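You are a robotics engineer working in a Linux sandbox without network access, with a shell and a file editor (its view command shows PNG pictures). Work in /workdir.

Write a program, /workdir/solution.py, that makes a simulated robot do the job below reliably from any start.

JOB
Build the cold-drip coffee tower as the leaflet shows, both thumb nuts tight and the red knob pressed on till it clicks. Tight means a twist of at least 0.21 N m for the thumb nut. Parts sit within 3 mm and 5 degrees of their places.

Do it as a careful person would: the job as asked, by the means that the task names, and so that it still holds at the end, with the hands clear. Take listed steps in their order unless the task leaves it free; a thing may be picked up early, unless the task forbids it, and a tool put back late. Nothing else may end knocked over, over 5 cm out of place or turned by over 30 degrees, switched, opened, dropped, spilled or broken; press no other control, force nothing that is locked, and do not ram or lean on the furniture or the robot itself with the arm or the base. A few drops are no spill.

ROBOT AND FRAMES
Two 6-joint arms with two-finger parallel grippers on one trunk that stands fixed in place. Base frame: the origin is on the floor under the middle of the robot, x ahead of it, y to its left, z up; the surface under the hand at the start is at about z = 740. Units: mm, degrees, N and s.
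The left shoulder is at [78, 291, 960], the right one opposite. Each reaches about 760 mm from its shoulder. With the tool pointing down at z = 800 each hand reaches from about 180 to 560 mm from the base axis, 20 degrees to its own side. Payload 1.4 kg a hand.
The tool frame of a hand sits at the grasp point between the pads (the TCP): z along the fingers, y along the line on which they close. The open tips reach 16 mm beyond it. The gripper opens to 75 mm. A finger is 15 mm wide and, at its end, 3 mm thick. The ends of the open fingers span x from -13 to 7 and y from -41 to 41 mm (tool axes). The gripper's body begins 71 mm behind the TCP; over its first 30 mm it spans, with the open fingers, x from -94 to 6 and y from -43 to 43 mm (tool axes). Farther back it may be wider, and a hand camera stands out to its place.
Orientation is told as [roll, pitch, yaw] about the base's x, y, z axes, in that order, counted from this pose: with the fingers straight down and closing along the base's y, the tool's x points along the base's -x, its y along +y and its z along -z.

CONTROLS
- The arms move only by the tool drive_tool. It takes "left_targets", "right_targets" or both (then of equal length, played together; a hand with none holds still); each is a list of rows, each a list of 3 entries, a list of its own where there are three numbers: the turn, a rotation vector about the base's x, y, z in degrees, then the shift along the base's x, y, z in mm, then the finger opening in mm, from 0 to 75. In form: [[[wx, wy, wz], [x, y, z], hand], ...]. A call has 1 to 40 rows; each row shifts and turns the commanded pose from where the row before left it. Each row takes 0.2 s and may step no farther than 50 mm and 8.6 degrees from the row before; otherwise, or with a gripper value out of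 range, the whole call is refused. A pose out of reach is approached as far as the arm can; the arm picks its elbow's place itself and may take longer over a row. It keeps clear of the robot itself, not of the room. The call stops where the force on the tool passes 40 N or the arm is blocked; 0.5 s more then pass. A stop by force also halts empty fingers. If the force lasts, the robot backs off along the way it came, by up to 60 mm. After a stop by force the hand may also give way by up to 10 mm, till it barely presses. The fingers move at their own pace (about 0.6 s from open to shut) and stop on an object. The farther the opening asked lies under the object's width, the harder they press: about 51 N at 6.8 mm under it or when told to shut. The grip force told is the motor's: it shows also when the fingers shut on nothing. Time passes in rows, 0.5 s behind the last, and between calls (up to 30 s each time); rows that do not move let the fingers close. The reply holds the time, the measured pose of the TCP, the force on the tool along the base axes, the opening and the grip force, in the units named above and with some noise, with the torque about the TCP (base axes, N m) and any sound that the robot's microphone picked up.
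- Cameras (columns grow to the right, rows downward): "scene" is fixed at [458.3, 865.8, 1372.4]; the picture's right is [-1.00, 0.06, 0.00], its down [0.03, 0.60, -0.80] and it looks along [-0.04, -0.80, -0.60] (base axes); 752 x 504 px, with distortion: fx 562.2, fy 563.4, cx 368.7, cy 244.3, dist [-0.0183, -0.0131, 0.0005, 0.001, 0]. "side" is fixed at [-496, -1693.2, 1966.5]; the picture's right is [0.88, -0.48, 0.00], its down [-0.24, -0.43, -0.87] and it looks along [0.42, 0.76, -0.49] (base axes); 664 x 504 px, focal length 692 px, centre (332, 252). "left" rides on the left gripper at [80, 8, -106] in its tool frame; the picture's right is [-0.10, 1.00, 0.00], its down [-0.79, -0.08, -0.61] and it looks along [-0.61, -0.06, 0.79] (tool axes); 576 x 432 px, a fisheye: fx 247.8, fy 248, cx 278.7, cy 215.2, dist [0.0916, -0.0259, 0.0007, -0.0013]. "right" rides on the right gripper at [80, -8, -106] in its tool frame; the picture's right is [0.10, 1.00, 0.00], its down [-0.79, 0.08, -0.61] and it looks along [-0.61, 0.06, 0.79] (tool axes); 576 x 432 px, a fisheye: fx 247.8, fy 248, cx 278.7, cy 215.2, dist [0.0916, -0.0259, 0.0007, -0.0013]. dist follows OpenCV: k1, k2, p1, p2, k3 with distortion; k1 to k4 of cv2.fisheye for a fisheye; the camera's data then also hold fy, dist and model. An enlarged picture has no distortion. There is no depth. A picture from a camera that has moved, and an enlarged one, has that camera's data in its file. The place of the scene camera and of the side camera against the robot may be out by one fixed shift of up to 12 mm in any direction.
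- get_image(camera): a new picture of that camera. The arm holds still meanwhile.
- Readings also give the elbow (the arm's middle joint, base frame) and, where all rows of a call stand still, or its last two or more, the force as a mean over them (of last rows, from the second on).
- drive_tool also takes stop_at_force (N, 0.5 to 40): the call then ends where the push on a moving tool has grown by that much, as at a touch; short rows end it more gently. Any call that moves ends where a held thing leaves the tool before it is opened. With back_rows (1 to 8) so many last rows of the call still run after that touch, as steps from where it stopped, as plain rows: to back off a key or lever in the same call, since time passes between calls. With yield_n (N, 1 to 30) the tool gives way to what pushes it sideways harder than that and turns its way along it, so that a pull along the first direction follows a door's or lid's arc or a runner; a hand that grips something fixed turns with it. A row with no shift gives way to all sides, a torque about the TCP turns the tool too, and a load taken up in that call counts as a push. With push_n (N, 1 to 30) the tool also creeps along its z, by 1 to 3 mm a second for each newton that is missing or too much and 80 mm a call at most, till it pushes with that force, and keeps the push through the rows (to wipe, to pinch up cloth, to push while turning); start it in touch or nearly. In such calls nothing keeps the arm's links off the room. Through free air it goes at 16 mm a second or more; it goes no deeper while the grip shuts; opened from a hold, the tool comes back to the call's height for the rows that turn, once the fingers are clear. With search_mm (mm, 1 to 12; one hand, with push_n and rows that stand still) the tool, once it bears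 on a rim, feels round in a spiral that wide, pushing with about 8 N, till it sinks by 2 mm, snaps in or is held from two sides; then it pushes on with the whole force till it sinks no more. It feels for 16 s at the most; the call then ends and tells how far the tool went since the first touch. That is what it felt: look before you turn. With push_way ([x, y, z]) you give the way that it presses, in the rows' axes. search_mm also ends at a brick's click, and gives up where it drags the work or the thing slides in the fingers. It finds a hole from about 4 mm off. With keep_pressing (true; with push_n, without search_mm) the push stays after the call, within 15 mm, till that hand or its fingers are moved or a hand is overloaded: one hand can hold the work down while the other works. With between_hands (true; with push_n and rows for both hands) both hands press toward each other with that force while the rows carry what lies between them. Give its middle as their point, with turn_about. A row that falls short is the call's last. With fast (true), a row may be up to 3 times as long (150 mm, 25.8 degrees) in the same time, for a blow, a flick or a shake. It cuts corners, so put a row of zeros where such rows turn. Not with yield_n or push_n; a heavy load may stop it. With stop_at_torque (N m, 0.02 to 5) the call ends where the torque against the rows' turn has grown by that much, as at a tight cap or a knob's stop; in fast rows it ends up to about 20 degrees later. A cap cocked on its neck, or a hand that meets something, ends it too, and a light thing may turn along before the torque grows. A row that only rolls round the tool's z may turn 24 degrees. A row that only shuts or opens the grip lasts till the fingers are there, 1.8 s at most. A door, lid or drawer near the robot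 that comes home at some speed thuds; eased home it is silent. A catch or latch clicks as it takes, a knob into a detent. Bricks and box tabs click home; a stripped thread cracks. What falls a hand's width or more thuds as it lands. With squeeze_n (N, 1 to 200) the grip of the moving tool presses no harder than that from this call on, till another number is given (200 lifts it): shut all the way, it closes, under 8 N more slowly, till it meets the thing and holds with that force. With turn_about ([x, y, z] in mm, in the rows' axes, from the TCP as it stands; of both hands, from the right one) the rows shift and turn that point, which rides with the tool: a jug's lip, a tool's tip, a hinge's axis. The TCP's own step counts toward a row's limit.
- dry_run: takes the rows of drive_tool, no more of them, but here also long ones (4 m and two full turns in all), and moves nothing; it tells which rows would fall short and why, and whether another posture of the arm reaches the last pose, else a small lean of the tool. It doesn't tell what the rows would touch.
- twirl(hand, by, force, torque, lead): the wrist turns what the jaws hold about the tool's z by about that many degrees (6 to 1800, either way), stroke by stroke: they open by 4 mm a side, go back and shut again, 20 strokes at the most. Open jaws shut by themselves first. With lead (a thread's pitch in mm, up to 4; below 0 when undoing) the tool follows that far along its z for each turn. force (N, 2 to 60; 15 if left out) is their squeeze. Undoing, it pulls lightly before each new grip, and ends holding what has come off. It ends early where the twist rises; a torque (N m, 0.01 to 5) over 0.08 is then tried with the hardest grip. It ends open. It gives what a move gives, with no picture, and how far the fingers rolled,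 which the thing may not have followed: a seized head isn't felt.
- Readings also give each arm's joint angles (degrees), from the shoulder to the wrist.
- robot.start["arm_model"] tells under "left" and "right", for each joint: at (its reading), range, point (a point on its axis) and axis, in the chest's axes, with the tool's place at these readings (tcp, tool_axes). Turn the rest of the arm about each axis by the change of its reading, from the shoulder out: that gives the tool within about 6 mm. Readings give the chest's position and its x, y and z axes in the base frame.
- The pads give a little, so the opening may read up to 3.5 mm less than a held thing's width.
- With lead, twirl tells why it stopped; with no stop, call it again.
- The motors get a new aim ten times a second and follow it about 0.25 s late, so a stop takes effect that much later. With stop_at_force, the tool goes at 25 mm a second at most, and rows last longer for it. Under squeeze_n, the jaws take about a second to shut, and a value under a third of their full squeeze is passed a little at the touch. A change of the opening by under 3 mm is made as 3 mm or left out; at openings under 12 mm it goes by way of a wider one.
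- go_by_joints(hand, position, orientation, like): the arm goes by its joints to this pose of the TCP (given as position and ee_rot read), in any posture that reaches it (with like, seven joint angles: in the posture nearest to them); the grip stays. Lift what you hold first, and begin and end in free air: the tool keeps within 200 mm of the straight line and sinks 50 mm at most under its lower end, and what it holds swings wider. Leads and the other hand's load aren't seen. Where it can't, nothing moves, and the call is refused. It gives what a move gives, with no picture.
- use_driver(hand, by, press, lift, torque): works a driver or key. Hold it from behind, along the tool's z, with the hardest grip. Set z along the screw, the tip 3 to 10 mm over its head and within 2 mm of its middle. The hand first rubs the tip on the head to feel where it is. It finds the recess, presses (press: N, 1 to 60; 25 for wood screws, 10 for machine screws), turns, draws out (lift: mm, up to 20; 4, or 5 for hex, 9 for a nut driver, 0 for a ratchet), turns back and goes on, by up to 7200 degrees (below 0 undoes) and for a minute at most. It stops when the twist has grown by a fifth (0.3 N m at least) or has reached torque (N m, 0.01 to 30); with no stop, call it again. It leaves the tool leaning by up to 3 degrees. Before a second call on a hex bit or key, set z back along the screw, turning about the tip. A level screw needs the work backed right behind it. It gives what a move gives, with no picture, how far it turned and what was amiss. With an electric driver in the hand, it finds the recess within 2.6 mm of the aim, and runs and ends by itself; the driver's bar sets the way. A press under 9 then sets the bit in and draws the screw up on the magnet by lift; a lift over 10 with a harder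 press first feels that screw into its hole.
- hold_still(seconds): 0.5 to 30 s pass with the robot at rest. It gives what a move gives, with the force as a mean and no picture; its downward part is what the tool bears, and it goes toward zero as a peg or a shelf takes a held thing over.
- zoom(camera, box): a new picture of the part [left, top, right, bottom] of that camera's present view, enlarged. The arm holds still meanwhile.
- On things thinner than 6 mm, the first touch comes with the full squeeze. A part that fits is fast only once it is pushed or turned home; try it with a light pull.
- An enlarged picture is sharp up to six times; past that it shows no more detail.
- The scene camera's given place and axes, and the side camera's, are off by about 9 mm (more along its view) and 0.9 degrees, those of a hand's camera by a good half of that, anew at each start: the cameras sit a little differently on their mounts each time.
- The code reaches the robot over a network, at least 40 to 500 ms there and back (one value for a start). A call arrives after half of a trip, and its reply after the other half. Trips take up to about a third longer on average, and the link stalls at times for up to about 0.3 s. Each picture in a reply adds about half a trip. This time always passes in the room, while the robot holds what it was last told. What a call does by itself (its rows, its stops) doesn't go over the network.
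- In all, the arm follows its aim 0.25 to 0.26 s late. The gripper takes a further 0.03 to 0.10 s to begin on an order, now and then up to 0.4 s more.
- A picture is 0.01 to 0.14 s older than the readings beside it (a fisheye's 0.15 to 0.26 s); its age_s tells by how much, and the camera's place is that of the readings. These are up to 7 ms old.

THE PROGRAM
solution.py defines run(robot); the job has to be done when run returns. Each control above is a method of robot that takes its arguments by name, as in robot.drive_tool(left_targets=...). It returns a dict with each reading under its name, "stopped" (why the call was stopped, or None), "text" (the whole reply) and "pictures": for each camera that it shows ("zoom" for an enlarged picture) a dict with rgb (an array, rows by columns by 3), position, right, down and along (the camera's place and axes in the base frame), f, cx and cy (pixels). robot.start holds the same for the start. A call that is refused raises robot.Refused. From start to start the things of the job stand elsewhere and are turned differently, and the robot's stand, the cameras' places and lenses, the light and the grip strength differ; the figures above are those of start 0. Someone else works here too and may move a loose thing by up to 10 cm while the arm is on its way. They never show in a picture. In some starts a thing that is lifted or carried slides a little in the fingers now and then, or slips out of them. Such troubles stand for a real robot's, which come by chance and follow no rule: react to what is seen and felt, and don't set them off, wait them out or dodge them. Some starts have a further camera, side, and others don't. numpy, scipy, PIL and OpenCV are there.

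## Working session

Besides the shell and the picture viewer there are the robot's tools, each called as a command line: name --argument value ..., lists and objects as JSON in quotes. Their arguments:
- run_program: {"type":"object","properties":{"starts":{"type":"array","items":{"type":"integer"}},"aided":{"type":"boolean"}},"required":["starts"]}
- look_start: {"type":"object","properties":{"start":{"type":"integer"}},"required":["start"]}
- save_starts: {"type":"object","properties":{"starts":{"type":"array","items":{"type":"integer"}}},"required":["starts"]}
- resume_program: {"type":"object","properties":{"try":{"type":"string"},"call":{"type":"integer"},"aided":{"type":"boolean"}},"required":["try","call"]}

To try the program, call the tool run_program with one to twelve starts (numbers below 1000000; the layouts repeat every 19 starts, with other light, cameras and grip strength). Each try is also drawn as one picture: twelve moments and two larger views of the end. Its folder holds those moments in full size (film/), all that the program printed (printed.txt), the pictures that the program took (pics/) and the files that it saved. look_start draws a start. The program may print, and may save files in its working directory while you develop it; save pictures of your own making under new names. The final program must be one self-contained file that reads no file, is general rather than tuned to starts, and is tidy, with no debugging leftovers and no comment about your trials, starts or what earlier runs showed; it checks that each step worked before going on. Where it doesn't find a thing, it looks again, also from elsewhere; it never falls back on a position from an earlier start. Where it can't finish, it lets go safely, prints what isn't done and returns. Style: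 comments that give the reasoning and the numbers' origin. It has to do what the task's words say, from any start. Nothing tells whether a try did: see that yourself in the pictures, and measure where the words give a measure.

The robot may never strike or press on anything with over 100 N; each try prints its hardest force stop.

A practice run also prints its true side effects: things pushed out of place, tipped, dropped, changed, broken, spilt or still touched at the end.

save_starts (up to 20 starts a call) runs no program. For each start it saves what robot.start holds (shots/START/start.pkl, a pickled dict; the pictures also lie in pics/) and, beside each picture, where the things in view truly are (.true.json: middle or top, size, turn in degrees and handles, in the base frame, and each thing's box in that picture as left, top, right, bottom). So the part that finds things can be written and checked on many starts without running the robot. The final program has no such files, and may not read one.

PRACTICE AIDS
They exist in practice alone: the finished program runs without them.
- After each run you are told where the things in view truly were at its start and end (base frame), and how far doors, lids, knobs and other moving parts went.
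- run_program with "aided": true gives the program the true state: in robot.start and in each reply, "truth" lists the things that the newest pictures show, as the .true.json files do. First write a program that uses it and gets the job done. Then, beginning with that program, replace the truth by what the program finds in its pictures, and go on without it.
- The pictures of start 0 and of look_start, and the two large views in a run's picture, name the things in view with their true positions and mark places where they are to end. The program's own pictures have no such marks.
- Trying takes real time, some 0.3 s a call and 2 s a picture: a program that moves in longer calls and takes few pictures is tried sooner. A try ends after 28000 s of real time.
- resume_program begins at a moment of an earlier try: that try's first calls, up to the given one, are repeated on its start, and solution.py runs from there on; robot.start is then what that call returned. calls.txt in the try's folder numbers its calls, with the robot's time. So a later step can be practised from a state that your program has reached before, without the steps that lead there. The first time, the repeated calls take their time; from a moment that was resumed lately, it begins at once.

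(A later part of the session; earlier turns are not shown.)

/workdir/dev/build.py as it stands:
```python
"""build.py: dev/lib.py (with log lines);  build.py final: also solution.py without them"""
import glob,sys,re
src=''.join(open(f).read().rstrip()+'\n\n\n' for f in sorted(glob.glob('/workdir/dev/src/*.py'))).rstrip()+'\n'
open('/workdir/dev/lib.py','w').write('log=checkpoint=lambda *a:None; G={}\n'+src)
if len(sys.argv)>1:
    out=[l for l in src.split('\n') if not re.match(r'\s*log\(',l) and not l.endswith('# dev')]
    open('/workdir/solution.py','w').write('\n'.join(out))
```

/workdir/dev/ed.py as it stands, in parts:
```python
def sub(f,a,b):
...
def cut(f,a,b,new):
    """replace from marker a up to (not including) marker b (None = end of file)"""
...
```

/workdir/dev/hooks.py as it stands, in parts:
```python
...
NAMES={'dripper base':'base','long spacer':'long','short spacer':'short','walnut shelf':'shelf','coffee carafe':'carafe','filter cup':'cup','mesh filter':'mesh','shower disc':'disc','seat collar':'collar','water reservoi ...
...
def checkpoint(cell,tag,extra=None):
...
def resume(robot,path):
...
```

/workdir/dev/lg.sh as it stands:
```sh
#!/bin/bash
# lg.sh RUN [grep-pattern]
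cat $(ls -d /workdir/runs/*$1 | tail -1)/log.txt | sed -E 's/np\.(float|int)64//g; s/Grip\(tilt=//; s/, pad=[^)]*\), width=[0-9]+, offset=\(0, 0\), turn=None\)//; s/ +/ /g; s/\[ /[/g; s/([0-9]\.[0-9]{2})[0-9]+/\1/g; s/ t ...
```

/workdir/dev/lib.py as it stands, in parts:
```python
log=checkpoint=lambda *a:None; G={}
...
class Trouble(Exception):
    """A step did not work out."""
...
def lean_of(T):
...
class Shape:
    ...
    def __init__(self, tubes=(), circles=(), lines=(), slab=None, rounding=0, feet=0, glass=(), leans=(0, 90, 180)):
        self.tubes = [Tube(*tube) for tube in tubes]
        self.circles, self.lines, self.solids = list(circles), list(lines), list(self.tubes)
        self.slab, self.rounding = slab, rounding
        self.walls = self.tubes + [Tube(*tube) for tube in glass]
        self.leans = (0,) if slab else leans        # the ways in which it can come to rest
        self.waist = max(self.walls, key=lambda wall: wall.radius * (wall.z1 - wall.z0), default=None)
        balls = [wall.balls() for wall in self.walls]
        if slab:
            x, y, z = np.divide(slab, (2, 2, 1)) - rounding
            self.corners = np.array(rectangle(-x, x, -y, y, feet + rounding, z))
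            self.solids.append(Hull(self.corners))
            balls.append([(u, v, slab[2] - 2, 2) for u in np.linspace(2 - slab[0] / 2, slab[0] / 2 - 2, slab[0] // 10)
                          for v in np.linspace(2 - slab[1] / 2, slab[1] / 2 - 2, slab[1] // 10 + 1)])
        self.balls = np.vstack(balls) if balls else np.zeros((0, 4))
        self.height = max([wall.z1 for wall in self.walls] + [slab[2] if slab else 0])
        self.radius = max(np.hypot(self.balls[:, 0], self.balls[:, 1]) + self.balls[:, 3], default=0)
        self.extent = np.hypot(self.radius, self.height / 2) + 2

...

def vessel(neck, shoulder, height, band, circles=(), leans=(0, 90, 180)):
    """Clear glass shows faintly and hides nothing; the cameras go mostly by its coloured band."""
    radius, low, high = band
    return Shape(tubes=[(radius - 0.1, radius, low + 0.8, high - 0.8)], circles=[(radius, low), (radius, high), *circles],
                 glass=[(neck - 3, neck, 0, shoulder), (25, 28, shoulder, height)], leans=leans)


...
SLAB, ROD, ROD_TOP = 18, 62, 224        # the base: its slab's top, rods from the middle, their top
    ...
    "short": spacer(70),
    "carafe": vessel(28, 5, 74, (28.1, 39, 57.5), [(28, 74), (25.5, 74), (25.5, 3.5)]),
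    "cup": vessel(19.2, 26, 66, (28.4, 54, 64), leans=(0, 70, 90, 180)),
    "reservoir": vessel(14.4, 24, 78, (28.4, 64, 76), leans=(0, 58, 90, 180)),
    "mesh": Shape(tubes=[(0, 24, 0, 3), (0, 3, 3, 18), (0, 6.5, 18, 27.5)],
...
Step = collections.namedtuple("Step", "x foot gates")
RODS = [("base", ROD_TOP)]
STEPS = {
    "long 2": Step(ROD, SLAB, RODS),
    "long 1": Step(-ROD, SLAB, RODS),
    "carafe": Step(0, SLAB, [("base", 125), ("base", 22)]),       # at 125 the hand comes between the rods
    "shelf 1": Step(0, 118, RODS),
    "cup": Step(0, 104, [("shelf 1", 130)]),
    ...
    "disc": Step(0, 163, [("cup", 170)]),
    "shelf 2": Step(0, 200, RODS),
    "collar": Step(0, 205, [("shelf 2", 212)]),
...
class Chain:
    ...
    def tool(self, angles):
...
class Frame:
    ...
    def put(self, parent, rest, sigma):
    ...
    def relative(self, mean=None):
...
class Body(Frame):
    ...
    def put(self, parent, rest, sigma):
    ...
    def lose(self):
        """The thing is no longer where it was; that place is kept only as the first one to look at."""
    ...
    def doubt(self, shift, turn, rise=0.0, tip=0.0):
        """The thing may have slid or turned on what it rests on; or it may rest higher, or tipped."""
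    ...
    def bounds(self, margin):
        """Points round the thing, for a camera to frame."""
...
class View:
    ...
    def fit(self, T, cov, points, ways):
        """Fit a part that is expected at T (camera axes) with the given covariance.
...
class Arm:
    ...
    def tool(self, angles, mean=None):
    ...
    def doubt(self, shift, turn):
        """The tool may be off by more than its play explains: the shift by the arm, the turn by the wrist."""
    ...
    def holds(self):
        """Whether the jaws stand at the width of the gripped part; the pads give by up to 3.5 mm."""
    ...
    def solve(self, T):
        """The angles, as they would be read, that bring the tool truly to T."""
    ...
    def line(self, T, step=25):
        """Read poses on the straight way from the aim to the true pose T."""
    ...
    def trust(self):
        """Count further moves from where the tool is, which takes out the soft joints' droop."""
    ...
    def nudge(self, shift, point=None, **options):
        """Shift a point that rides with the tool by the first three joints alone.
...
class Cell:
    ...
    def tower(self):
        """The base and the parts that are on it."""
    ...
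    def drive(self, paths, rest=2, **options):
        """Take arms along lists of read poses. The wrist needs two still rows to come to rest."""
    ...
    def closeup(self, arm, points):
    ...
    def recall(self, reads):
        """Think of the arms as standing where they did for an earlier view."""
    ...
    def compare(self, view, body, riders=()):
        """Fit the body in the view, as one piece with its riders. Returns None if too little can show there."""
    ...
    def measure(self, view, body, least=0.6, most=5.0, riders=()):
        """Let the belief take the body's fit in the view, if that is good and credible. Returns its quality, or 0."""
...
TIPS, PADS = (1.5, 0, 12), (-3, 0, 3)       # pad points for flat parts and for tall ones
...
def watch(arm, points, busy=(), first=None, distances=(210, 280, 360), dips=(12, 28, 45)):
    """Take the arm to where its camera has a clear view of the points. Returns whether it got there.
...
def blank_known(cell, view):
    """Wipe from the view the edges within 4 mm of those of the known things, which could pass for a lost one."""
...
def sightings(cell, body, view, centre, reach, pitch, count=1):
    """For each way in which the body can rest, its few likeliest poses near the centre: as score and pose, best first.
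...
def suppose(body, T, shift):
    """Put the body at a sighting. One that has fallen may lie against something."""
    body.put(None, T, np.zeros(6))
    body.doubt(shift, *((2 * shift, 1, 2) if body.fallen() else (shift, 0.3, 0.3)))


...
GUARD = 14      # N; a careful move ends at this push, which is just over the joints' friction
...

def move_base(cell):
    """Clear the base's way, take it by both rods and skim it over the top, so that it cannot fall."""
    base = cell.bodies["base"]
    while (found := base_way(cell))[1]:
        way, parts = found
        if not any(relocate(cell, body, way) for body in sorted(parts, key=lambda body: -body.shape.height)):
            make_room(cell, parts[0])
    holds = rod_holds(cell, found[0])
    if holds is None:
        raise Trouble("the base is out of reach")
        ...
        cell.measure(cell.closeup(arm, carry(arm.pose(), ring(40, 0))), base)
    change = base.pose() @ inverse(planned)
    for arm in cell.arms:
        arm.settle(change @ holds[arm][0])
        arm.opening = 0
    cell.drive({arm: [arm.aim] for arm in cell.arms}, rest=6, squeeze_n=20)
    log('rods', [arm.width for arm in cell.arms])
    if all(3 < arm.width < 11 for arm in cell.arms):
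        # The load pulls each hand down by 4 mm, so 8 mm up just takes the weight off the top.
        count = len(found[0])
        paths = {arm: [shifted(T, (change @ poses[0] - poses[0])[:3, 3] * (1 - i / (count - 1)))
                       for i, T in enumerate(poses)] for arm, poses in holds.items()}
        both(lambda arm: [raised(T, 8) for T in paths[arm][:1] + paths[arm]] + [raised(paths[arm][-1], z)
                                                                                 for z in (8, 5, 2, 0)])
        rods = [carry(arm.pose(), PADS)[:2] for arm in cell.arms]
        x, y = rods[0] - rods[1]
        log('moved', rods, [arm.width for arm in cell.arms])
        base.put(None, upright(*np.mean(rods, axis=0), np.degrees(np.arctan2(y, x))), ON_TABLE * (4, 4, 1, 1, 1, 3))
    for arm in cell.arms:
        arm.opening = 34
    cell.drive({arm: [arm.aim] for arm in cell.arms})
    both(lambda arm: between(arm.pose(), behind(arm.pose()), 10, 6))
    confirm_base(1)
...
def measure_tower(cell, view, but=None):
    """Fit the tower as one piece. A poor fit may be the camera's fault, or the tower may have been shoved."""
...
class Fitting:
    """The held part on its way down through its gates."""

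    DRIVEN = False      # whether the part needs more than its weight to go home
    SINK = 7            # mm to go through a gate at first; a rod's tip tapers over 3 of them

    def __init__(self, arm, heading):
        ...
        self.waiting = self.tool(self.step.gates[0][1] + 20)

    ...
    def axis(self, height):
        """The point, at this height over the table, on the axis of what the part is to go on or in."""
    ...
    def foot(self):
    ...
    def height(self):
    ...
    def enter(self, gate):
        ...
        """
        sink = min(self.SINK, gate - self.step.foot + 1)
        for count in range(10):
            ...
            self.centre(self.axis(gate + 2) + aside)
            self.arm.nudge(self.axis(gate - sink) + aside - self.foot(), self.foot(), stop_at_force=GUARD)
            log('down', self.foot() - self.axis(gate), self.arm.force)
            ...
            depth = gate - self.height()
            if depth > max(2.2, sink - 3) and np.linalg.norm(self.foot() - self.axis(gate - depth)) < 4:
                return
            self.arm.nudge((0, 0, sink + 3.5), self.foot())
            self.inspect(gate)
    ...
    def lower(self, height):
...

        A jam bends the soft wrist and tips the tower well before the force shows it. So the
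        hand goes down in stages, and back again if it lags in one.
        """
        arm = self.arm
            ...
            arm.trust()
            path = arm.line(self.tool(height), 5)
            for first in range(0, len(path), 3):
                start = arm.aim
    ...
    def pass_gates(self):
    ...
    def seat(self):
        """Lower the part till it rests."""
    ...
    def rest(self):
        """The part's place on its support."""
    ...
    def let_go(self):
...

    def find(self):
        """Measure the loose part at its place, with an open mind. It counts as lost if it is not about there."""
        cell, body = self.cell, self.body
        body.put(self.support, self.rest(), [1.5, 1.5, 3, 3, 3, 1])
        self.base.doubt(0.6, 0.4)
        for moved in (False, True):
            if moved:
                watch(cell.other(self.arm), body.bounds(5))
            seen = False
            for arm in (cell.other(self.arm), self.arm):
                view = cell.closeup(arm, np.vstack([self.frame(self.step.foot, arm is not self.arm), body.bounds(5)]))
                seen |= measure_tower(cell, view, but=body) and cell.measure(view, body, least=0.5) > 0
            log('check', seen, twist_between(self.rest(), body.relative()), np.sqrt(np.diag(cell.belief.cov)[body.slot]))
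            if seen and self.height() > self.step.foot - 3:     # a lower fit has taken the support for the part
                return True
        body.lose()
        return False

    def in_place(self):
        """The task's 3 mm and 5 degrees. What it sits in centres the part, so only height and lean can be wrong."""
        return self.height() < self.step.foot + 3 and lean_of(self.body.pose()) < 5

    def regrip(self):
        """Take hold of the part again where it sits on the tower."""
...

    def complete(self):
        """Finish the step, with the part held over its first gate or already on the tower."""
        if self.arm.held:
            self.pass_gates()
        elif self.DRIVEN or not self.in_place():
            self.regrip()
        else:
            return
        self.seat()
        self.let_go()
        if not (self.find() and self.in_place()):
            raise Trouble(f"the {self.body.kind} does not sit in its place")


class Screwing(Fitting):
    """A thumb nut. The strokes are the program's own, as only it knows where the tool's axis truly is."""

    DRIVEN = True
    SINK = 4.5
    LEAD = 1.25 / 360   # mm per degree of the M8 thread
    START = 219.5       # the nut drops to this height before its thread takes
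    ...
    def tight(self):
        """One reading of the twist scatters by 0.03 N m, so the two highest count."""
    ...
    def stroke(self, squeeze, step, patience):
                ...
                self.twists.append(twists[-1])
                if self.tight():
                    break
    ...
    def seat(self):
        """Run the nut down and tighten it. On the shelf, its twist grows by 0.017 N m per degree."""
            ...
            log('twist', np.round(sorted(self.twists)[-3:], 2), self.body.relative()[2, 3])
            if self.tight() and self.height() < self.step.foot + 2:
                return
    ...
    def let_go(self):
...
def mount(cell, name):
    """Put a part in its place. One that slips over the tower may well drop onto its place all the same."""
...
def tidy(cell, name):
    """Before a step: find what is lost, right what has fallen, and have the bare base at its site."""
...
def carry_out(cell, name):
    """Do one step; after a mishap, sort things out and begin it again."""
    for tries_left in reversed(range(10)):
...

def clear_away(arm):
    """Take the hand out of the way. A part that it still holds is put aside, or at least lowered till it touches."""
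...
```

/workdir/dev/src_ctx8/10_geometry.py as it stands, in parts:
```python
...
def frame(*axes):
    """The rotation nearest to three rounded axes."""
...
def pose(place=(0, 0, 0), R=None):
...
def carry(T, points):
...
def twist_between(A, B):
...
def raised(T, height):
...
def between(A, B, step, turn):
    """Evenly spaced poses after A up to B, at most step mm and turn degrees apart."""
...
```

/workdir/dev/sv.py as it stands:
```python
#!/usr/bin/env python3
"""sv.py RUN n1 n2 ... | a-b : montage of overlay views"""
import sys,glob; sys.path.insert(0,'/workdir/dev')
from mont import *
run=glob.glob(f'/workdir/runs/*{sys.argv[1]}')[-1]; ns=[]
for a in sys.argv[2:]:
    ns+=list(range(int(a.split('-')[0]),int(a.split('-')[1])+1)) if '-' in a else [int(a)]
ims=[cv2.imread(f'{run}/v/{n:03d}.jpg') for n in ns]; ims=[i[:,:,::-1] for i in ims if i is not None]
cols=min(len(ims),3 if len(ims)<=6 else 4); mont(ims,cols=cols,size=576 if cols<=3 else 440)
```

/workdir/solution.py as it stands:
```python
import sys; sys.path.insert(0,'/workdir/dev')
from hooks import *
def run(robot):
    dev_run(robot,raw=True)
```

```bash
cd /workdir; W=170 dev/lg.sh 037_start13 | grep -v ' v [0-9]' | grep -v centre | grep -B62 -A42 'TROUBLE fitting the nut' | cut -c1-110; python3 dev/q8.py 037_start31 037_start3 037_start4 037_start5 037_start13 037_start16 037_start17 | cut -c1-200 | tail -30
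```

```text
[854 r1881] nut at [62.13 0.16 218.42] 900 83.15
[857 r1894] sweep 0 150 [0.72 -1.66 1.89] 0.04 26.5
[859 r1900] sweep 150 0 [1.24 -1.12 0.67] -0.01 38.5
[861 r1903] nut at [62.12 0.13 217.97] 1050 82.28
[864 r1918] sweep 0 150 [0.85 -1.54 1.62] 0.03 26.5
[866 r1923] sweep 150 0 [0.65 -0.19 0.09] -0.01 38.5
[868 r1927] nut at [62.1 0.21 217.45] 1200 82.12
[870 r1945] sweep 0 150 [1.22 -1.18 0.19] 0.03 26.5
[872 r1950] sweep 150 0 [1.53 -0.85 0.51] -0.01 37.5
[874 r1954] nut at [62.1 0.15 216.94] 1350 81.15
[877 r1969] sweep 0 150 [2.26 -1.58 0.62] 0.03 26.5
[879 r1975] sweep 150 0 [1.04 -1.16 0.66] 0.0 38.5
[881 r1979] nut at [62.34 0.14 216.35] 1500 80.33
[884 r2000] sweep 0 150 [1.52 -1.17 0.17] 0.05 26.5
[886 r2008] sweep 150 0 [1.55 -0.67 0.35] -0.05 38.5
[888 r2012] nut at [62.32 0.14 215.85] 1650 79.83
[891 r2035] sweep 0 150 [0.23 -1.47 0.33] 0.04 26.5
[893 r2041] sweep 150 0 [1.41 -0.91 0.55] -0.04 38.5
[895 r2045] nut at [62.1 0.19 215.37] 1800 79.30
[898 r2066] sweep 0 150 [1.13 0.65 -1.52] 0.05 26.5
[900 r2078] sweep 150 0 [1.79 -1.11 0.68] -0.02 37.5
[902 r2086] nut at [62.32 0.03 214.8 ] 1950 78.17
[906 r2099] sweep 0 20 [-0.6 0.32 2.83] 0.04 26.8
[907 r2104] sweep 20 40 [-1.65 0.25 2.34] 0.03 26.8
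[908 r2110] sweep 40 60 [-1.88 0.65 2.83] 0.06 26.8
[909 r2115] sweep 60 80 [-1.1 0.81 2.4 ] 0.07 26.8
[910 r2120] sweep 80 100 [0.48 -0.2 4.16] 0.07 26.8
[911 r2125] sweep 100 120 [2.34 -1.15 7.21] 0.04 26.8
[912 r2130] sweep 120 140 [1.85 -1.48 4.23] 0.04 26.8
[913 r2136] sweep 140 150 [1.08 -1.99 7.11] 0.0 26.8
[915 r2143] sweep 150 0 [1.03 -0.6 0.38] -0.01 37.8
[917 r2147] nut at [62.13 0.12 214.26] 2100 78.10
[920 r2155] sweep 0 20 [-1.14 -0.26 -0.03] 0.01 27.0
[921 r2160] sweep 20 40 [-2.94 1.41 -0.12] 0.05 26.8
[922 r2165] sweep 40 60 [0.14 0.83 1.05] 0.05 26.8
[923 r2170] sweep 60 80 [-0.79 1.18 0.37] 0.06 26.8
[924 r2174] sweep 80 100 [-1.62 2.25 -1.22] 0.14 27.0
[925 r2178] sweep 100 120 [1.11 1.41 -0.05] 0.36 27.0
[927 r2185] sweep 120 0 [1.93 -1.88 0.56] 0.02 38.0
[929 r2189] nut at [62.25 -0.1 214.07] 2220 76.57
[932 r2200] sweep 0 4 [0.34 0.18 4.95] 0.22 26.8
[933 r2206] sweep 4 8 [1.17 0.73 5.77] 0.31 26.8
[934 r2211] sweep 8 12 [0.67 -0.02 6.19] 0.38 26.8
[936 r2214] sweep 12 0 [1.69 -0.73 0.38] -0.04 37.8
[938 r2217] nut at [62.28 0.01 214.2 ] 2232 76.30
[939 r2218] twist [0.18 0.27 0.34] 214.19
[941 r2227] sweep 0 4 [-2.22 1.5 3.38] 0.33 26.5
[943 r2230] sweep 4 0 [1.67 -1.01 0.72] -0.03 38.5
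[945 r2233] nut at [62.29 0.04 214.22] 2236 76.09
[947 r2235] twist [0.27 0.29 0.34] 214.22
[949 r2244] sweep 0 4 [-0.55 0.33 1.55] 0.32 26.5
[951 r2248] sweep 4 0 [1.51 -0.67 0.4 ] -0.03 38.5
[953 r2251] nut at [62.27 0.06 214.25] 2240 76.03
[953 r2251] twist [0.28 0.29 0.34] 214.24
[955 r2260] sweep 0 4 [-1.26 1.4 0.84] 0.27 26.5
[957 r2264] sweep 4 0 [1.6 -0.87 0.39] 0.0 38.5
[959 r2267] nut at [62.24 0.01 214.27] 2244 75.48
[960 r2268] twist [0.28 0.29 0.34] 214.26
[962 r2278] sweep 0 4 [-2.33 0.97 -0.04] 0.35 26.5
[964 r2281] sweep 4 0 [0.64 -0.16 -0.07] -0.04 38.5
[966 r2285] nut at [62.28 0.01 214.26] 2248 75.27
[968 r2287] twist [0.29 0.31 0.34] 214.26
[968 r2287] TROUBLE fitting the nut does not come tight
[978 r2298] take miss [-0.92 -0.25 -7.64]
[979 r2299] take miss [0.2 0.68 -2.26]
[980 r2300] take miss [-0.13 -0.04 -0.06]
[981 r2302] closed 27.0 [0.1 0.09 0.06 1.16 0.07 -0.2 ]
[985 r2318] sweep 10 0 [1.52 -0.76 0.49] -0.03 38.0
[987 r2322] nut at [62.27 0.13 213.42] 2248 74.73
[991 r2333] sweep 0 20 [-1.09 1.34 0.08] 0.3 27.0
[993 r2337] sweep 20 0 [1.59 -1.1 0.53] -0.03 38.0
[995 r2341] nut at [62.4 0.04 213.51] 2268 74.54
[999 r2353] sweep 0 4 [-0.65 1.2 -0.03] 0.44 26.2
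[1001 r2355] sweep 4 0 [1.45 -0.69 0.28] 0.0 38.2
[1003 r2359] nut at [62.42 0.09 213.57] 2272 74.50
[1003 r2359] twist [0.31 0.34 0.4 ] 213.56
[1006 r2364] check True [1.21 -0.04 1.37 -0.21 0.42 -0.02] [0.13 0.12 0.12 0.35 0.35 1. ]
[1006 r2364] DONE nut 1 truth [([321.0, 65.0, 959.0], 85.0, 0)] base [([305.0, 5.0, 852.0], 75.0, 0)]
[1006 r2364] STALE [] [('short spacer', 180)]
[1006 r2364] CP nut 2
[1006 r2365] relocate nut 2 [646.73 331.05] [420. -20.] 0.0 16.00 left (42, tip=4.5, (0), (-105))
[1013 r2375] take miss [0.83 -0.01 -7.86]
[1014 r2375] take miss [0.95 -0.12 1.55]
[1015 r2376] take miss [-2.34 0.52 -0.99]
[1017 r2378] closed 26.8 [3.11 0.27 -0.65 0.11 0.28 -0.2 ]
[1025 r2394] STOPPED drive_tool stopped in row 6 (left hand): the force on the tool changed by as much as was 
[1025 r2394] set down at [418.69 -21.59 740.01] 0.64
[1028 r2397] plan nut 2 12.6 right (0, tip=4.5, (60), (-60))
[1036 r2412] take miss [0.05 0.73 -6.83]
[1037 r2413] take miss [-2.06 -1.06 -0.51]
[1038 r2414] take miss [1.52 1.23 1.52]
[1040 r2416] closed 26.5 [0.18 0.2 -0.31 0.03 -0.35 0.53]
[1041 r2418] stroke 80 -70
[1045 r2439] inspect [8.52 -1.53 21.84] lean 0.8 yaw 61.0
[1049 r2445] inspect [-0.21 0.36 5.16] lean 0.4 yaw 60.4
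[1053 r2454] down [0.14 1.21 -2.35] [-0.15 -0.75 0.78]
[1055 r2458] inspect [1.02 0.95 -2.06] lean 1.0 yaw 60.3
[1058 r2465] inspect [1.4 1.21 2.24] lean 0.4 yaw 60.3
[1064 r2475] down [0.99 0.78 -2.21] [-0.48 -0.33 0.35]
[1066 r2479] inspect [1.25 1.08 -2.03] lean 0.9 yaw 60.2
[1069 r2485] inspect [1.46 1.49 2.6 ] lean 0.4 yaw 60.2
[1073 r2494] down [1.05 0.1 -3.37] [-2.17 -1.29 -1.19]
[1075 r2498] inspect [1.25 0.93 -3.14] lean 1.3 yaw 59.9
[1076 r2502] STOPPED drive_tool stopped in row 3 (right hand): the force on the tool changed by as much as was
[1079 r2526] sweep 140 0 [1.33 1.48 -0.09] -0.03 38.5
037_start13 4:0.22 8:0.31 12:0.38 w 26.8 | z 214.2 turned 2232 yaw 76.6 -> 76.3
    wist [0.18 0.27 0.34] 214.19637484993322
037_start13 4:0.33 w 26.5 | z 214.22 turned 2236 yaw 76.3 -> 76.1
    wist [0.27 0.29 0.34] 214.22052469314082
037_start13 4:0.32 w 26.5 | z 214.25 turned 2240 yaw 76.1 -> 76.0
    wist [0.28 0.29 0.34] 214.24639356304067
037_start13 4:0.27 w 26.5 | z 214.27 turned 2244 yaw 76.0 -> 75.5
    twist [0.28 0.29 0.34] 214.2685391812723
037_start13 4:0.35 w 26.5 | z 214.26 turned 2248 yaw 75.5 -> 75.3
    twist [0.29 0.31 0.34] 214.2648757489929
037_start13 20:0.3 w 27.0 | z 213.51 turned 2268 yaw 74.7 -> 74.5
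037_start13 4:0.44 w 26.2 | z 213.57 turned 2272 yaw 74.5 -> 74.5
    wist [0.31 0.34 0.4 ] 213.56958756263356
037_start13 20:0.02 40:0.01 60:0.03 80:0.11 100:0.2 w 26.5 | z 213.34 turned 2200 yaw 74.6 -> 75.0
037_start13 4:0.2 8:0.2 12:0.3 16:0.35 w 26.5 | z 213.95 turned 2216 yaw 75.0 -> 74.8
    wist [0.16 0.26 0.31] 213.95245618121172
037_start16 20:0.02 40:0.08 60:0.05 80:0.01 100:0.06 120:0.14 140:0.3 w 26.6 | z 212.88 turned 2240 yaw 78.3 -> 76.5
037_start16 4:0.22 8:0.25 12:0.31 16:0.27 20:0.24 24:0.3 w 26.2 | z 212.87 turned 2264 yaw 76.5 -> 76.0
    wist [0.22 0.25 0.26] 212.87255136862655
037_start16 4:0.33 w 26.6 | z 212.86 turned 2268 yaw 76.0 -> 75.9
    wist [0.25 0.26 0.28] 212.85835813435537
037_start16 20:0.07 40:0.16 60:0.45 w 26.6 | z 213.13 turned 2220 yaw 75.8 -> 75.7
037_start16 4:0.29 8:0.34 12:0.46 w 26.8 | z 213.04 turned 2232 yaw 75.7 -> 75.0
    wist [0.23 0.28 0.4 ] 213.04231356424143
037_start17 20:0.08 40:0.05 60:0.09 80:0.12 100:0.25 w 26.6 | z 212.49 turned 2200 yaw 84.1 -> 84.1
037_start17 4:0.18 8:0.22 12:0.23 16:0.29 20:0.31 24:0.37 w 26.2 | z 211.94 turned 2224 yaw 84.1 -> 83.9
    wist [0.24 0.26 0.32] 211.94372183622937
037_start17 20:0.05 40:0.03 60:0.07 80:0.11 100:0.29 w 26.4 | z 212.88 turned 2200 yaw 83.6 -> 83.6
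037_start17 4:0.18 8:0.26 12:0.33 w 26.4 | z 212.81 turned 2212 yaw 83.6 -> 83.5
    wist [0.15 0.23 0.3 ] 212.81273863292628
```

```bash
cd /workdir; W=170 dev/lg.sh 037_start27 | awk '/CP carafe/{c++} c>=1' | head -50 | cut -c1-150; python3 dev/sv.py 037_start27 91-96 | tail -1
```

```text
[233 r639] CP carafe
[233 r639] plan carafe 14.2 right (25, tip=60, (-15), (0))
[236 r645] v 84 R carafe ok q0.75 s1.7 n693 d[1.4 -0.4 0. ] [-0.1 -0.5 0.7]
[239 r649] v 85 R carafe ok q0.69 s0.5 n692 d[0. -0.4 -0.2] [-0. -0. -0.3]
[239 r649] v 85 R carafe ok q0.70 s0.4 n692 d[0. -0.4 -0.2] [-0. -0. -0.6]
[239 r649] v 85 R carafe ok q0.70 s0.1 n692 d[0.1 -0. -0.1] [-0. -0. 0.3]
[240 r649] take miss [-1.18 0.61 -7.91]
[241 r650] take miss [-1.44 1.81 -0.02]
[242 r651] take miss [1.3 0.44 1.83]
[244 r652] closed 55.0 [-1.23 -0.02 -0.72 -0.2 -0.94 0.11]
[247 r663] STOPPED drive_tool stopped in row 9 (right hand): the held thing left the tool; the commanded pose is now the measured one
[247 r663] SOUND heard thud
[247 r663] SLIP carafe [478.8 -318.74 838.49] 8.0 truth [([524.0, -389.0, 782.0], -64.0, 58)] base [([290.0, -7.0, 852.0], -86.0, 0)]
[247 r663] TROUBLE carafe the carafe slipped out of the fingers truth [([524.0, -389.0, 782.0], -64.0, 58)] base [([290.0, -7.0, 852.0], -86.0, 0)]
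[247 r663] CP carafe
[251 r673] sighting carafe [534.42 -286.33 768.1 ] 90 0.13
[255 r684] sighting carafe [586.1 -432.8 768.1] 90 0.12
[273 r747] sighting carafe [156.5 -14. 768.1] 90 0.24
[277 r760] sighting carafe [304.3 -19.07 768.1 ] 90 0.24
[281 r773] examine carafe [255.9 0.12 786.1 ] 90 [((0.26), (166), (0.3), (4.6)), ((0.19), (406), (0.7), (2.2))]
[281 r773] examine carafe [274.99 -22.75 832. ] 180 [((0.27), (506), (0.9), (4.4)), ((0.18), (338), (0.7), (3.4))]
[281 r774] examine carafe [265.99 -42.25 740. ] 0 [((0.31), (429), (0.7), (4.7)), ((0.28), (321), (0.5), (3.6))]
[281 r774] examine carafe [316.53 13.78 768.1 ] 90 [((0.21), (304), (0.6), (3.3)), ((0.6), (231), (0.5), (0.7))]
[281 r774] examine carafe [291.49 -33.25 814. ] 180 [((0.33), (197), (0.4), (5.6)), ((0.32), (241), (0.4), (2.1))]
[281 r774] examine carafe [291.49 -37.75 740. ] 0 [((0.26), (310), (0.6), (5.4)), ((0.28), (348), (0.6), (0.9))]
[293 r816] sighting carafe [301.3 15.93 768.1 ] 90 0.2
[297 r828] examine carafe [255.51 -8.64 786.1 ] 90 [((0.51), (287), (0.6), (2.1)), ((0.27), (378), (0.7), (3.7))]
[297 r828] examine carafe [258.49 27.25 740. ] 0 [((0.4), (529), (0.9), (3.8)), ((0.28), (331), (0.6), (4.3))]
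[297 r828] examine carafe [289.99 -11.75 814. ] 180 [((0.49), (249), (0.5), (5.1)), ((0.48), (210), (0.4), (4.5))]
[297 r828] examine carafe [308.69 -17.35 768.1 ] 90 [((0.37), (363), (0.7), (5.4)), ((0.66), (235), (0.5), (1.2))]
[297 r828] examine carafe [282.49 -13.25 814. ] 180 [((0.49), (281), (0.6), (4.5)), ((0.48), (217), (0.4), (4.3))]
[297 r828] sighting carafe [670.21 298.99 768.1 ] 90 0.2
[301 r838] examine carafe [672.7 296.92 768.1 ] 90 [((0.41), (467), (1.0), (2.3)), ((0.25), (534), (1.0), (3.0))]
[301 r838] sighting carafe [614.21 310.99 768.1 ] 90 0.2
[305 r847] sighting carafe [428.38 284.89 768.1 ] 90 0.19
[309 r856] sighting carafe [358.11 -574.94 768.1 ] 90 0.19
[314 r868] examine carafe [360.63 -614.53 740. ] 0 [((0.24), (528), (1.0), (1.0)), ((0.1), (558), (1.0), (2.7))]
[314 r868] examine carafe [338.01 -590.43 768.1 ] 90 [((0.24), (557), (1.0), (1.1)), ((0.15), (495), (1.0), (4.1))]
[314 r868] examine carafe [337.98 -584.06 768.1 ] 90 [((0.23), (559), (1.0), (2.1)), ((0.3), (513), (1.0), (2.3))]
[314 r868] sighting carafe [543.97 301.55 768.1 ] 90 0.18
[319 r880] sighting carafe [238.5 -313.33 768.1 ] 90 0.17
[325 r899] sighting carafe [217.5 -515.33 768.1 ] 90 0.17
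[330 r914] sighting carafe [238.5 -277.33 768.1 ] 90 0.17
[336 r937] examine carafe [234.96 -297.71 768.1 ] 90 [((0.28), (183), (0.4), (4.8)), ((0.25), (335), (0.7), (4.8))]
[336 r937] sighting carafe [587.36 -91.53 768.1 ] 90 0.17
[341 r951] examine carafe [606.12 -87.68 768.1 ] 90 [((0.46), (439), (1.0), (0.6)), ((0.24), (542), (1.0), (4.8))]
[341 r951] sighting carafe [403.31 276. 780.08] 90 0.16
[346 r967] sighting carafe [538.47 -523.96 768.1 ] 90 0.16
[351 r980] examine carafe [538.66 -519.22 768.1 ] 90 [((0.5), (488), (1.0), (6.6)), ((0.26), (508), (1.0), (4.4))]
[351 r980] sighting carafe [401.5 56.67 768.1 ] 90 0.16
```

View /workdir/pics/m.png

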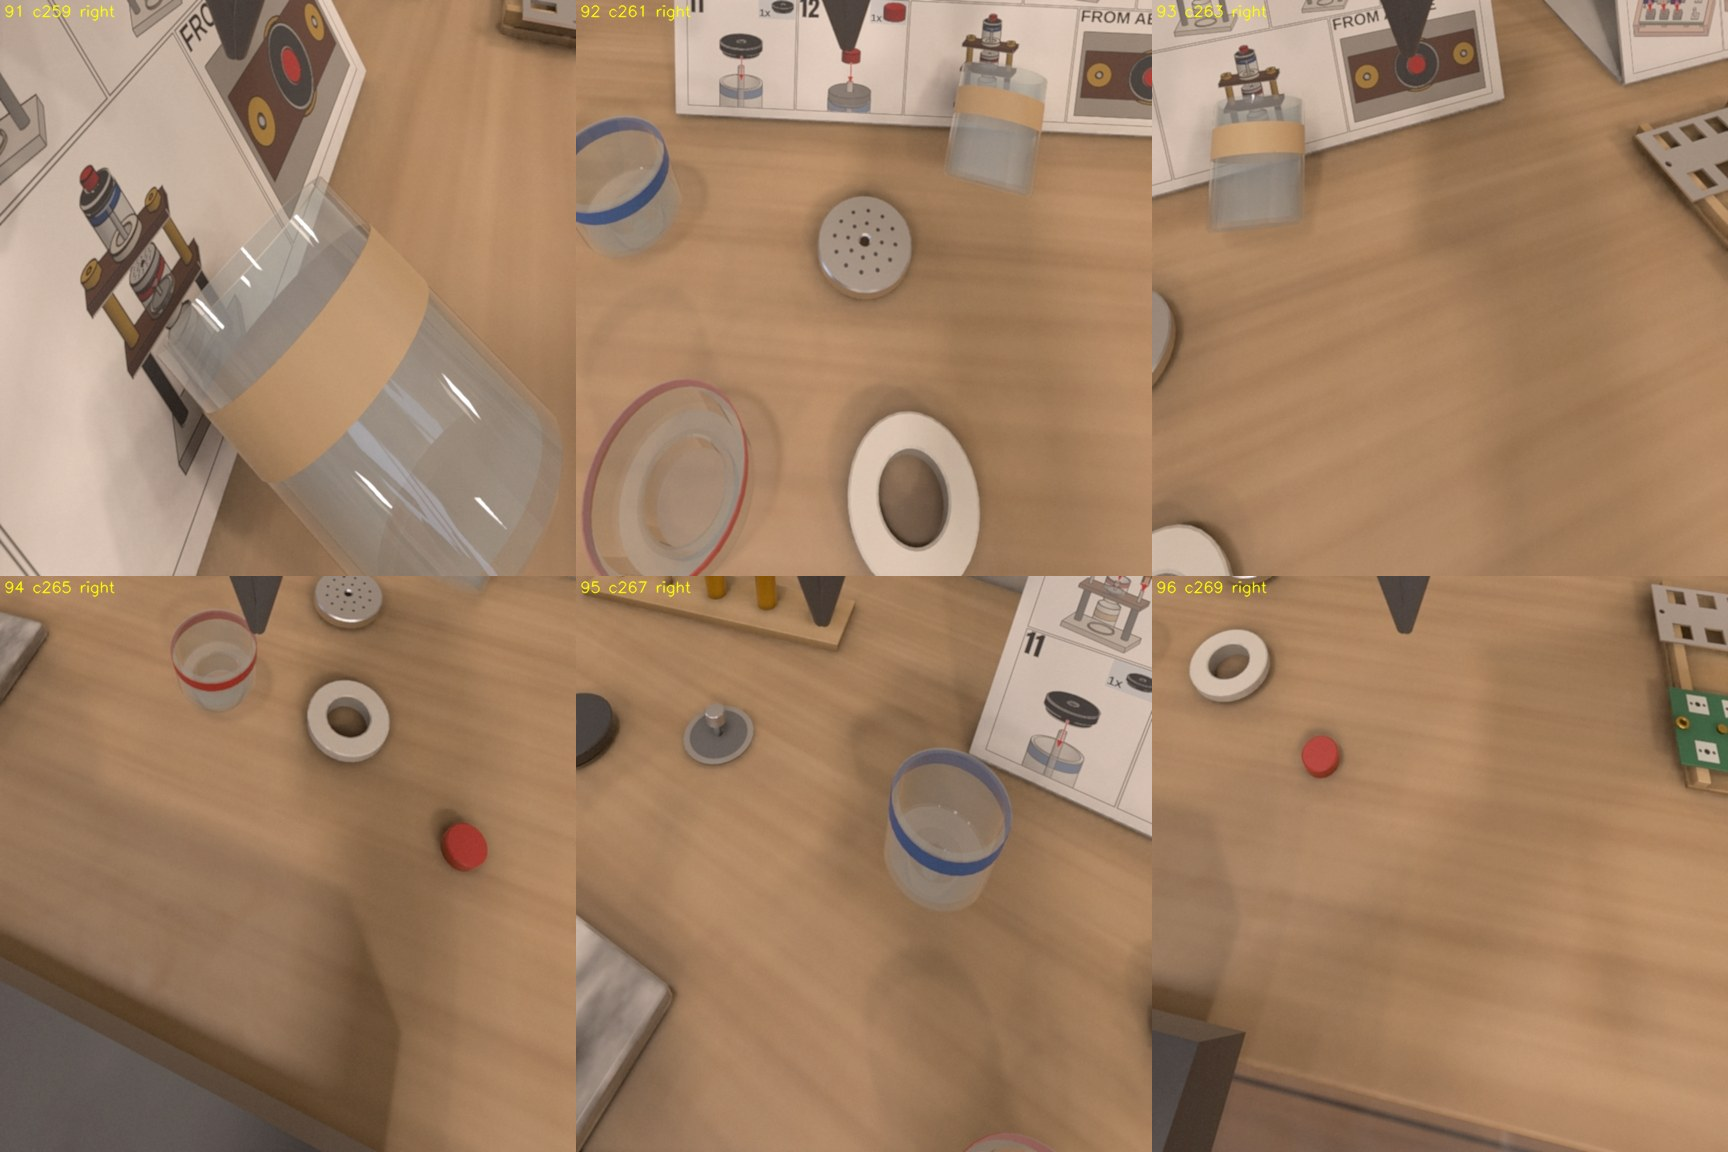

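```bash
cd /workdir; cp -r dev/src dev/src_ctx9; cat dev/ed.py; grep -n "def between" -A10 dev/src/10_geometry.py
python3 - <<'E'
import sys; sys.path.insert(0,'dev')
from ed import *
# base
cut('75','''        # The load pulls each hand down by 4 mm''','''        rods = [carry(arm.pose(), PADS)''','''        skim(cell, holds)
''')
sub('75','''def move_base(cell):
    """Clear the base's way, take it by both rods and skim it over the top, so that it cannot fall."""''','''def skim(cell, holds):
    """Carry the gripped base along these tool poses, 6 mm over the top so that it cannot fall, and stand it down.

    Its weight bends the soft wrists, which would swing the slab by up to 30 mm. So the aims lead
    by what the readings show to be missing, till the top takes the weight again.
    """
    ways, leads = {}, {arm: 0 for arm in cell.arms}
    for arm, poses in holds.items():
        arm.trust()
        offset = arm.angles - arm.solve(poses[0])       # how the grip differs from the plan; it fades on the way
        ways[arm] = np.array([arm.solve(raised(T, 6)) for T in poses]) + np.linspace(offset, 0, len(poses))
    for _ in range(4):
        cell.drive({arm: between(arm.aim, arm.chain.tool(way[0] + leads[arm]), 5, 3) for arm, way in ways.items()})
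        leads = {arm: leads[arm] + way[0] - arm.angles for arm, way in ways.items()}
        log('lead', [(twist_between(arm.chain.tool(way[0]), arm.read), arm.force) for arm, way in ways.items()])
    cell.drive({arm: [arm.chain.tool(angles + leads[arm]) for angles in way] for arm, way in ways.items()})
    log('carried', leads.values(), [twist_between(arm.chain.tool(way[-1]), arm.read) for arm, way in ways.items()])
    cell.drive({arm: arm.line(poses[-1], 3) for arm, poses in holds.items()})
    log('stood', [twist_between(poses[-1], arm.pose()) for arm, poses in holds.items()])


def move_base(cell):
    """Clear the base's way, take it by both rods and carry it to its site."""''')
# fitting
sub('80','''    SINK = 7            # mm to go through a gate at first; a rod's tip tapers over 3 of them
''','''    ENTERED = 4         # mm under a gate at which the part is surely in; a rod's tip tapers over 3
''')
sub('80','''        sink = min(self.SINK, gate - self.step.foot + 1)''','''        sink = min(self.ENTERED, max(2.2, gate - self.step.foot - 2))''')
sub('80','''self.arm.nudge(self.axis(gate - sink) + aside - self.foot(), self.foot(), stop_at_force=GUARD)''','''self.arm.nudge(self.axis(gate - sink - 3.5) + aside - self.foot(), self.foot(), stop_at_force=GUARD)''')
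sub('80','''if depth > max(2.2, sink - 3) and''','''if depth > sink and''')
sub('80','''self.arm.nudge((0, 0, sink + 3.5), self.foot())''','''self.arm.nudge((0, 0, sink + 7), self.foot())''')
sub('80','''    SINK = 4.5
''','''    ENTERED = 2.5
''')
sub('80','''        A jam bends the soft wrist and tips the tower well before the force shows it. So the
        hand goes down in stages, and back again if it lags in one.
''','''        It has to be upright before it gets deep, or it jams. A jam bends the soft wrist and tips the tower
        well before the force shows it. So the hand goes down in stages, and back again if it lags in one.
''')
sub('80','''            path = arm.line(self.tool(height), 5)
''','''            levels = np.linspace(self.height(), height, int(abs(self.height() - height) / 5) + 2)[1:]
            path = [arm.chain.tool(arm.solve(self.tool(level))) for level in levels]
            path[:1] = between(arm.aim, path[0], 5, 1.5)
''')
cut('80','''    def find(self):''','''    def in_place(self):''','''    def find(self):
        """Measure the loose part at its place with an open mind, if need be from a second side.

        It counts as lost if it is not about there.
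        """
        cell, body, other, eye = self.cell, self.body, self.cell.other(self.arm), None
        self.base.doubt(0.6, 0.4)
        for _ in range(2):
            body.put(self.support, self.rest(), [1.5, 1.5, 3, 3, 3, 1])
            watch(other, body.bounds(5), [self.arm.pose()], eye)
            seen, eye = False, other.camera.pose()[:3, 3]
            for arm in (other, self.arm):
                view = cell.closeup(arm, np.vstack([self.frame(self.step.foot, arm is other), body.bounds(5)]))
                seen |= measure_tower(cell, view, but=body) and cell.measure(view, body, least=0.5) > 0
            log('check', seen, twist_between(self.rest(), body.relative()), np.sqrt(np.diag(cell.belief.cov)[body.slot]))
            if seen and self.height() > self.step.foot - 3:     # a lower fit has taken the support for the part
                return True
        body.lose()
        return False

''')
cut('80','''    def complete(self):''','''class Screwing''','''    def complete(self):
        """Finish the step, with the part held over its first gate or already on the tower."""
        if self.arm.held:
            self.pass_gates()
        elif self.DRIVEN or not self.in_place():
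            self.regrip()
        if self.arm.held:
            self.seat()
            self.let_go()
            if not (self.find() and self.in_place()):
                raise Trouble(f"the {self.body.kind} does not sit in its place")
        # A seated part has less play than its measurement has error, and that error would bias all later fits.
        self.body.put(self.support, self.rest(), [0.4, 0.4, 0.3, 0.4, 0.4, 0.4])


''')
sub('80','''            if self.tight() and self.height() < self.step.foot + 2:''','''            if self.tight():''')
cut('80','''    """Do one step; after a mishap''','''def clear_away''','''    """Do one step. After a mishap, sort things out and begin it again, unless the same one keeps coming back."""
    mishaps = []
    while True:
        checkpoint(cell, name)  # dev
        try:
            tidy(cell, name)
            return mount(cell, name)
        except Trouble as trouble:
            log('TROUBLE', name, trouble)
            mishaps.append(str(trouble))
            if mishaps.count(str(trouble)) == 4 or len(mishaps) == 12 or cell.bodies[name] in cell.tower():
                raise


''')
sub('20','''RODS = [("base", ROD_TOP)]
''','''RODS = [("base", ROD_TOP)]
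SHOULDERS = [("base", 212.5)]       # under their threads the rods get thicker, and a shelf's sharp holes catch there
''')
sub('20','"shelf 1": Step(0, 118, RODS)','"shelf 1": Step(0, 118, RODS + SHOULDERS)')
sub('20','"shelf 2": Step(0, 200, RODS)','"shelf 2": Step(0, 200, RODS + SHOULDERS)')
E
python3 dev/build.py; cat dev/q3.py; ls runs/037_start27/cp | head -30 | tr '\n' ' '
```

```text
def sub(f,a,b):
    import glob
    p=glob.glob(f'/workdir/dev/src/{f}*')[0]; s=open(p).read(); assert s.count(a)==1,(f,s.count(a),a); open(p,'w').write(s.replace(a,b))
def cut(f,a,b,new):
    """replace from marker a up to (not including) marker b (None = end of file)"""
    import glob
    p=glob.glob(f'/workdir/dev/src/{f}*')[0]; s=open(p).read(); assert s.count(a)==1,(f,s.count(a),a); i=s.index(a); j=len(s) if b is None else s.index(b,i+1)
    open(p,'w').write(s[:i]+new+s[j:])
73:def between(A, B, step, turn):
74-    """Evenly spaced poses after A up to B, at most step mm and turn degrees apart."""
75-    count = int(max(1, *np.ceil(np.divide(gap(A, B), (step, turn)))))
76-    return [nudged(A, twist_between(A, B) * (i + 1) / count) for i in range(count)]
77-
78-
79-def unit(vector):
80-    return np.asarray(vector, float) / np.linalg.norm(vector)
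81-
82-
83-def yaw_of(T):
from c0 import *
import time
for run in sys.argv[1:]:
  for f in sorted(glob.glob(f'/workdir/runs/{run}/cp/*.seek')):
    cell,tag,(body,view,centre,truth)=resume(None,f)
    if not view: continue
    tr=[t for t in truth if NAMES.get(t['name'])==body.kind and all(np.linalg.norm(b.middle()-t['centre'])>20 for b in cell.things())]
    near=[t for t in tr if np.abs(np.array(t['centre'])-centre)[:2].max()<135]
    if not near and tr and int(f[-9:-5])%3: continue
    t=time.time(); blank_known(cell,view); s=sightings(cell,body,view,centre,130,3,2)
    out=[f"{sc:.2f}/{lean_of(T):.0f}{'*' if any(np.linalg.norm((carry(T,(0,0,body.shape.height/2))-x['centre'])[:2])<25 for x in tr) else ''}" for sc,T in s[:5]]
    print(f[14:-5],body.name,'IN' if near else '--',[x['tilt'] for x in near],*out,f'{time.time()-t:.1f}s')
0041.pkl 0079.pkl 0098.pkl 0177.pkl 0233.pkl 0247.pkl 0249.seek 0251.seek 0255.examine 0259.examine 0261.seek 0263.seek 0265.seek 0267.seek 0269.seek 0271.seek 0273.seek 0277.examine 0281.examine 0284.seek 0285.seek 0287.seek 0289.seek 0291.seek 0293.seek 0297.examine 0301.examine 0305.examine 0309.examine 0314.examine 
```

```bash
cd /workdir; python3 - <<'E'
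import sys; sys.path.insert(0,'dev')
from ed import *
sub('80','sink = min(self.ENTERED','enough = min(self.ENTERED')
sub('80','gate - sink - 3.5','gate - enough - 3.5')
sub('80','if depth > sink and','if depth > enough and')
sub('80','(0, 0, sink + 7)','(0, 0, enough + 7)')
sub('20','''[(28, 74), (25.5, 74), (25.5, 3.5)]),''','''[(28, 74), (25.5, 74), (25.5, 3.5)], leans=(0, 55, 72, 90, 180)),''')
sub('20','''def vessel(neck, shoulder, height, band, circles=(), leans=(0, 90, 180)):''','''def vessel(neck, shoulder, height, band, leans, circles=()):''')
sub('20','''(28.1, 39, 57.5), [(28, 74), (25.5, 74), (25.5, 3.5)], leans=(0, 55, 72, 90, 180)),''','''(28.1, 39, 57.5), (0, 55, 72, 90, 180), [(28, 74), (25.5, 74), (25.5, 3.5)]),''')
sub('20','leans=(0, 70, 90, 180)','(0, 52, 70, 90, 180)')
sub('20','leans=(0, 58, 90, 180)','(0, 58, 74, 90, 180)')
sub('20','# the ways in which it can come to rest','# how it can come to rest, free or against something')
sub('72','(2 * shift, 1, 2)','(2 * shift, 1.5, 4)')
E
python3 dev/build.py; mkdir -p /tmp/t27/cp; cd dev; cat > q16.py <<'E'
from c0 import *
import time
for f in sys.argv[1:]:
    cell,tag,extra=resume(None,f)
    truth=extra[-1]; body=extra[0]; print([(t['centre'],t['tilt']) for t in truth if NAMES.get(t['name'])==body.kind])
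    if tag=='seek':
        body,view,centre,_=extra
        t=time.time(); blank_known(cell,view); s=sightings(cell,body,view,centre,130,3,2)
        print(f[-9:],centre,[(round(float(sc),2),round(lean_of(T)),carry(T,(0,0,body.shape.height/2)).round()) for sc,T in s[:4]],round(time.time()-t,1))
    else:
        body,views,centre,_=extra
        if len(sys.argv)==2: centre=np.array([t['centre'] for t in truth if NAMES.get(t['name'])==body.kind][0],float)+(8,-6,0)
        for view in views:
            cell.recall(view.reads)
            for sc,T in sightings(cell,body,view,centre,30,1.5):
                suppose(body,T,2.5); fits=[cell.compare(v,body) for v in views]
                print(round(float(sc),2),round(lean_of(T)),carry(T,(0,0,body.shape.height/2)).round(),[fit and (round(float(fit.quality),2),int(fit.count),round(float(fit.share),1),round(float(fit.surprise),1)) for fit in fits])
E
python3 q16.py ../runs/037_start27/cp/{0249,0251,0261,0263}.seek; python3 q16.py ../runs/037_start27/cp/0259.examine
```

```text
[([524.0, -389.0, 782.0], 58)]
0249.seek [ 478.8  -318.74  777.  ] [(0.31, 55, array([ 467., -278.,  784.])), (0.3, 55, array([ 473., -446.,  784.])), (0.17, 72, array([ 487., -440.,  778.])), (0.17, 72, array([ 481., -245.,  778.]))] 4.5
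[([524.0, -389.0, 782.0], 58)]
0251.seek [ 478.8  -318.74  777.  ] [(0.24, 55, array([ 461., -278.,  784.])), (0.24, 55, array([ 464., -446.,  784.])), (0.14, 72, array([ 530., -388.,  778.])), (0.14, 72, array([ 484., -301.,  778.]))] 4.3
[([524.0, -389.0, 782.0], 58)]
0261.seek [ 480. -300.  777.] [(0.3, 55, array([ 465., -235.,  784.])), (0.29, 55, array([ 465., -265.,  784.])), (0.17, 72, array([ 486., -430.,  778.])), (0.17, 72, array([ 480., -217.,  778.]))] 4.5
[([524.0, -389.0, 782.0], 58)]
0263.seek [ 480. -490.  777.] [(0.28, 55, array([ 468., -476.,  784.])), (0.27, 55, array([ 379., -603.,  784.])), (0.21, 72, array([ 388., -597.,  778.])), (0.21, 72, array([ 545., -618.,  778.]))] 4.8
[([524.0, -389.0, 782.0], 58)]
0.13 55 [ 518. -385.  784.] [(0.59, 437, 0.8, 1.7), (0.64, 567, 0.9, 2.0)]
0.12 72 [ 517. -405.  778.] [(0.32, 528, 0.9, 3.0), (0.14, 515, 1.0, 3.1)]
0.09 90 [ 530. -417.  768.] [(0.16, 479, 1.0, 0.7), (0.15, 572, 1.0, 4.1)]
0.09 0 [ 529. -389.  777.] [(0.22, 475, 0.8, 0.8), (0.1, 704, 1.0, 3.3)]
0.04 180 [ 528. -413.  777.] [(0.13, 583, 1.0, 4.9), (0.11, 626, 1.0, 4.3)]
0.13 55 [ 521. -386.  784.] [(0.63, 418, 0.8, 1.1), (0.64, 575, 0.9, 1.3)]
0.13 90 [ 513. -372.  768.] [(0.14, 319, 0.5, 6.1), (0.31, 376, 0.7, 1.9)]
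0.12 72 [ 509. -425.  778.] [(0.11, 639, 1.0, 4.0), (0.39, 492, 1.0, 4.7)]
0.06 0 [ 544. -374.  777.] [(0.24, 345, 0.6, 5.2), (0.16, 701, 1.0, 2.9)]
0.06 180 [ 546. -402.  777.] [(0.18, 526, 1.0, 4.9), (0.14, 645, 1.0, 2.0)]
```

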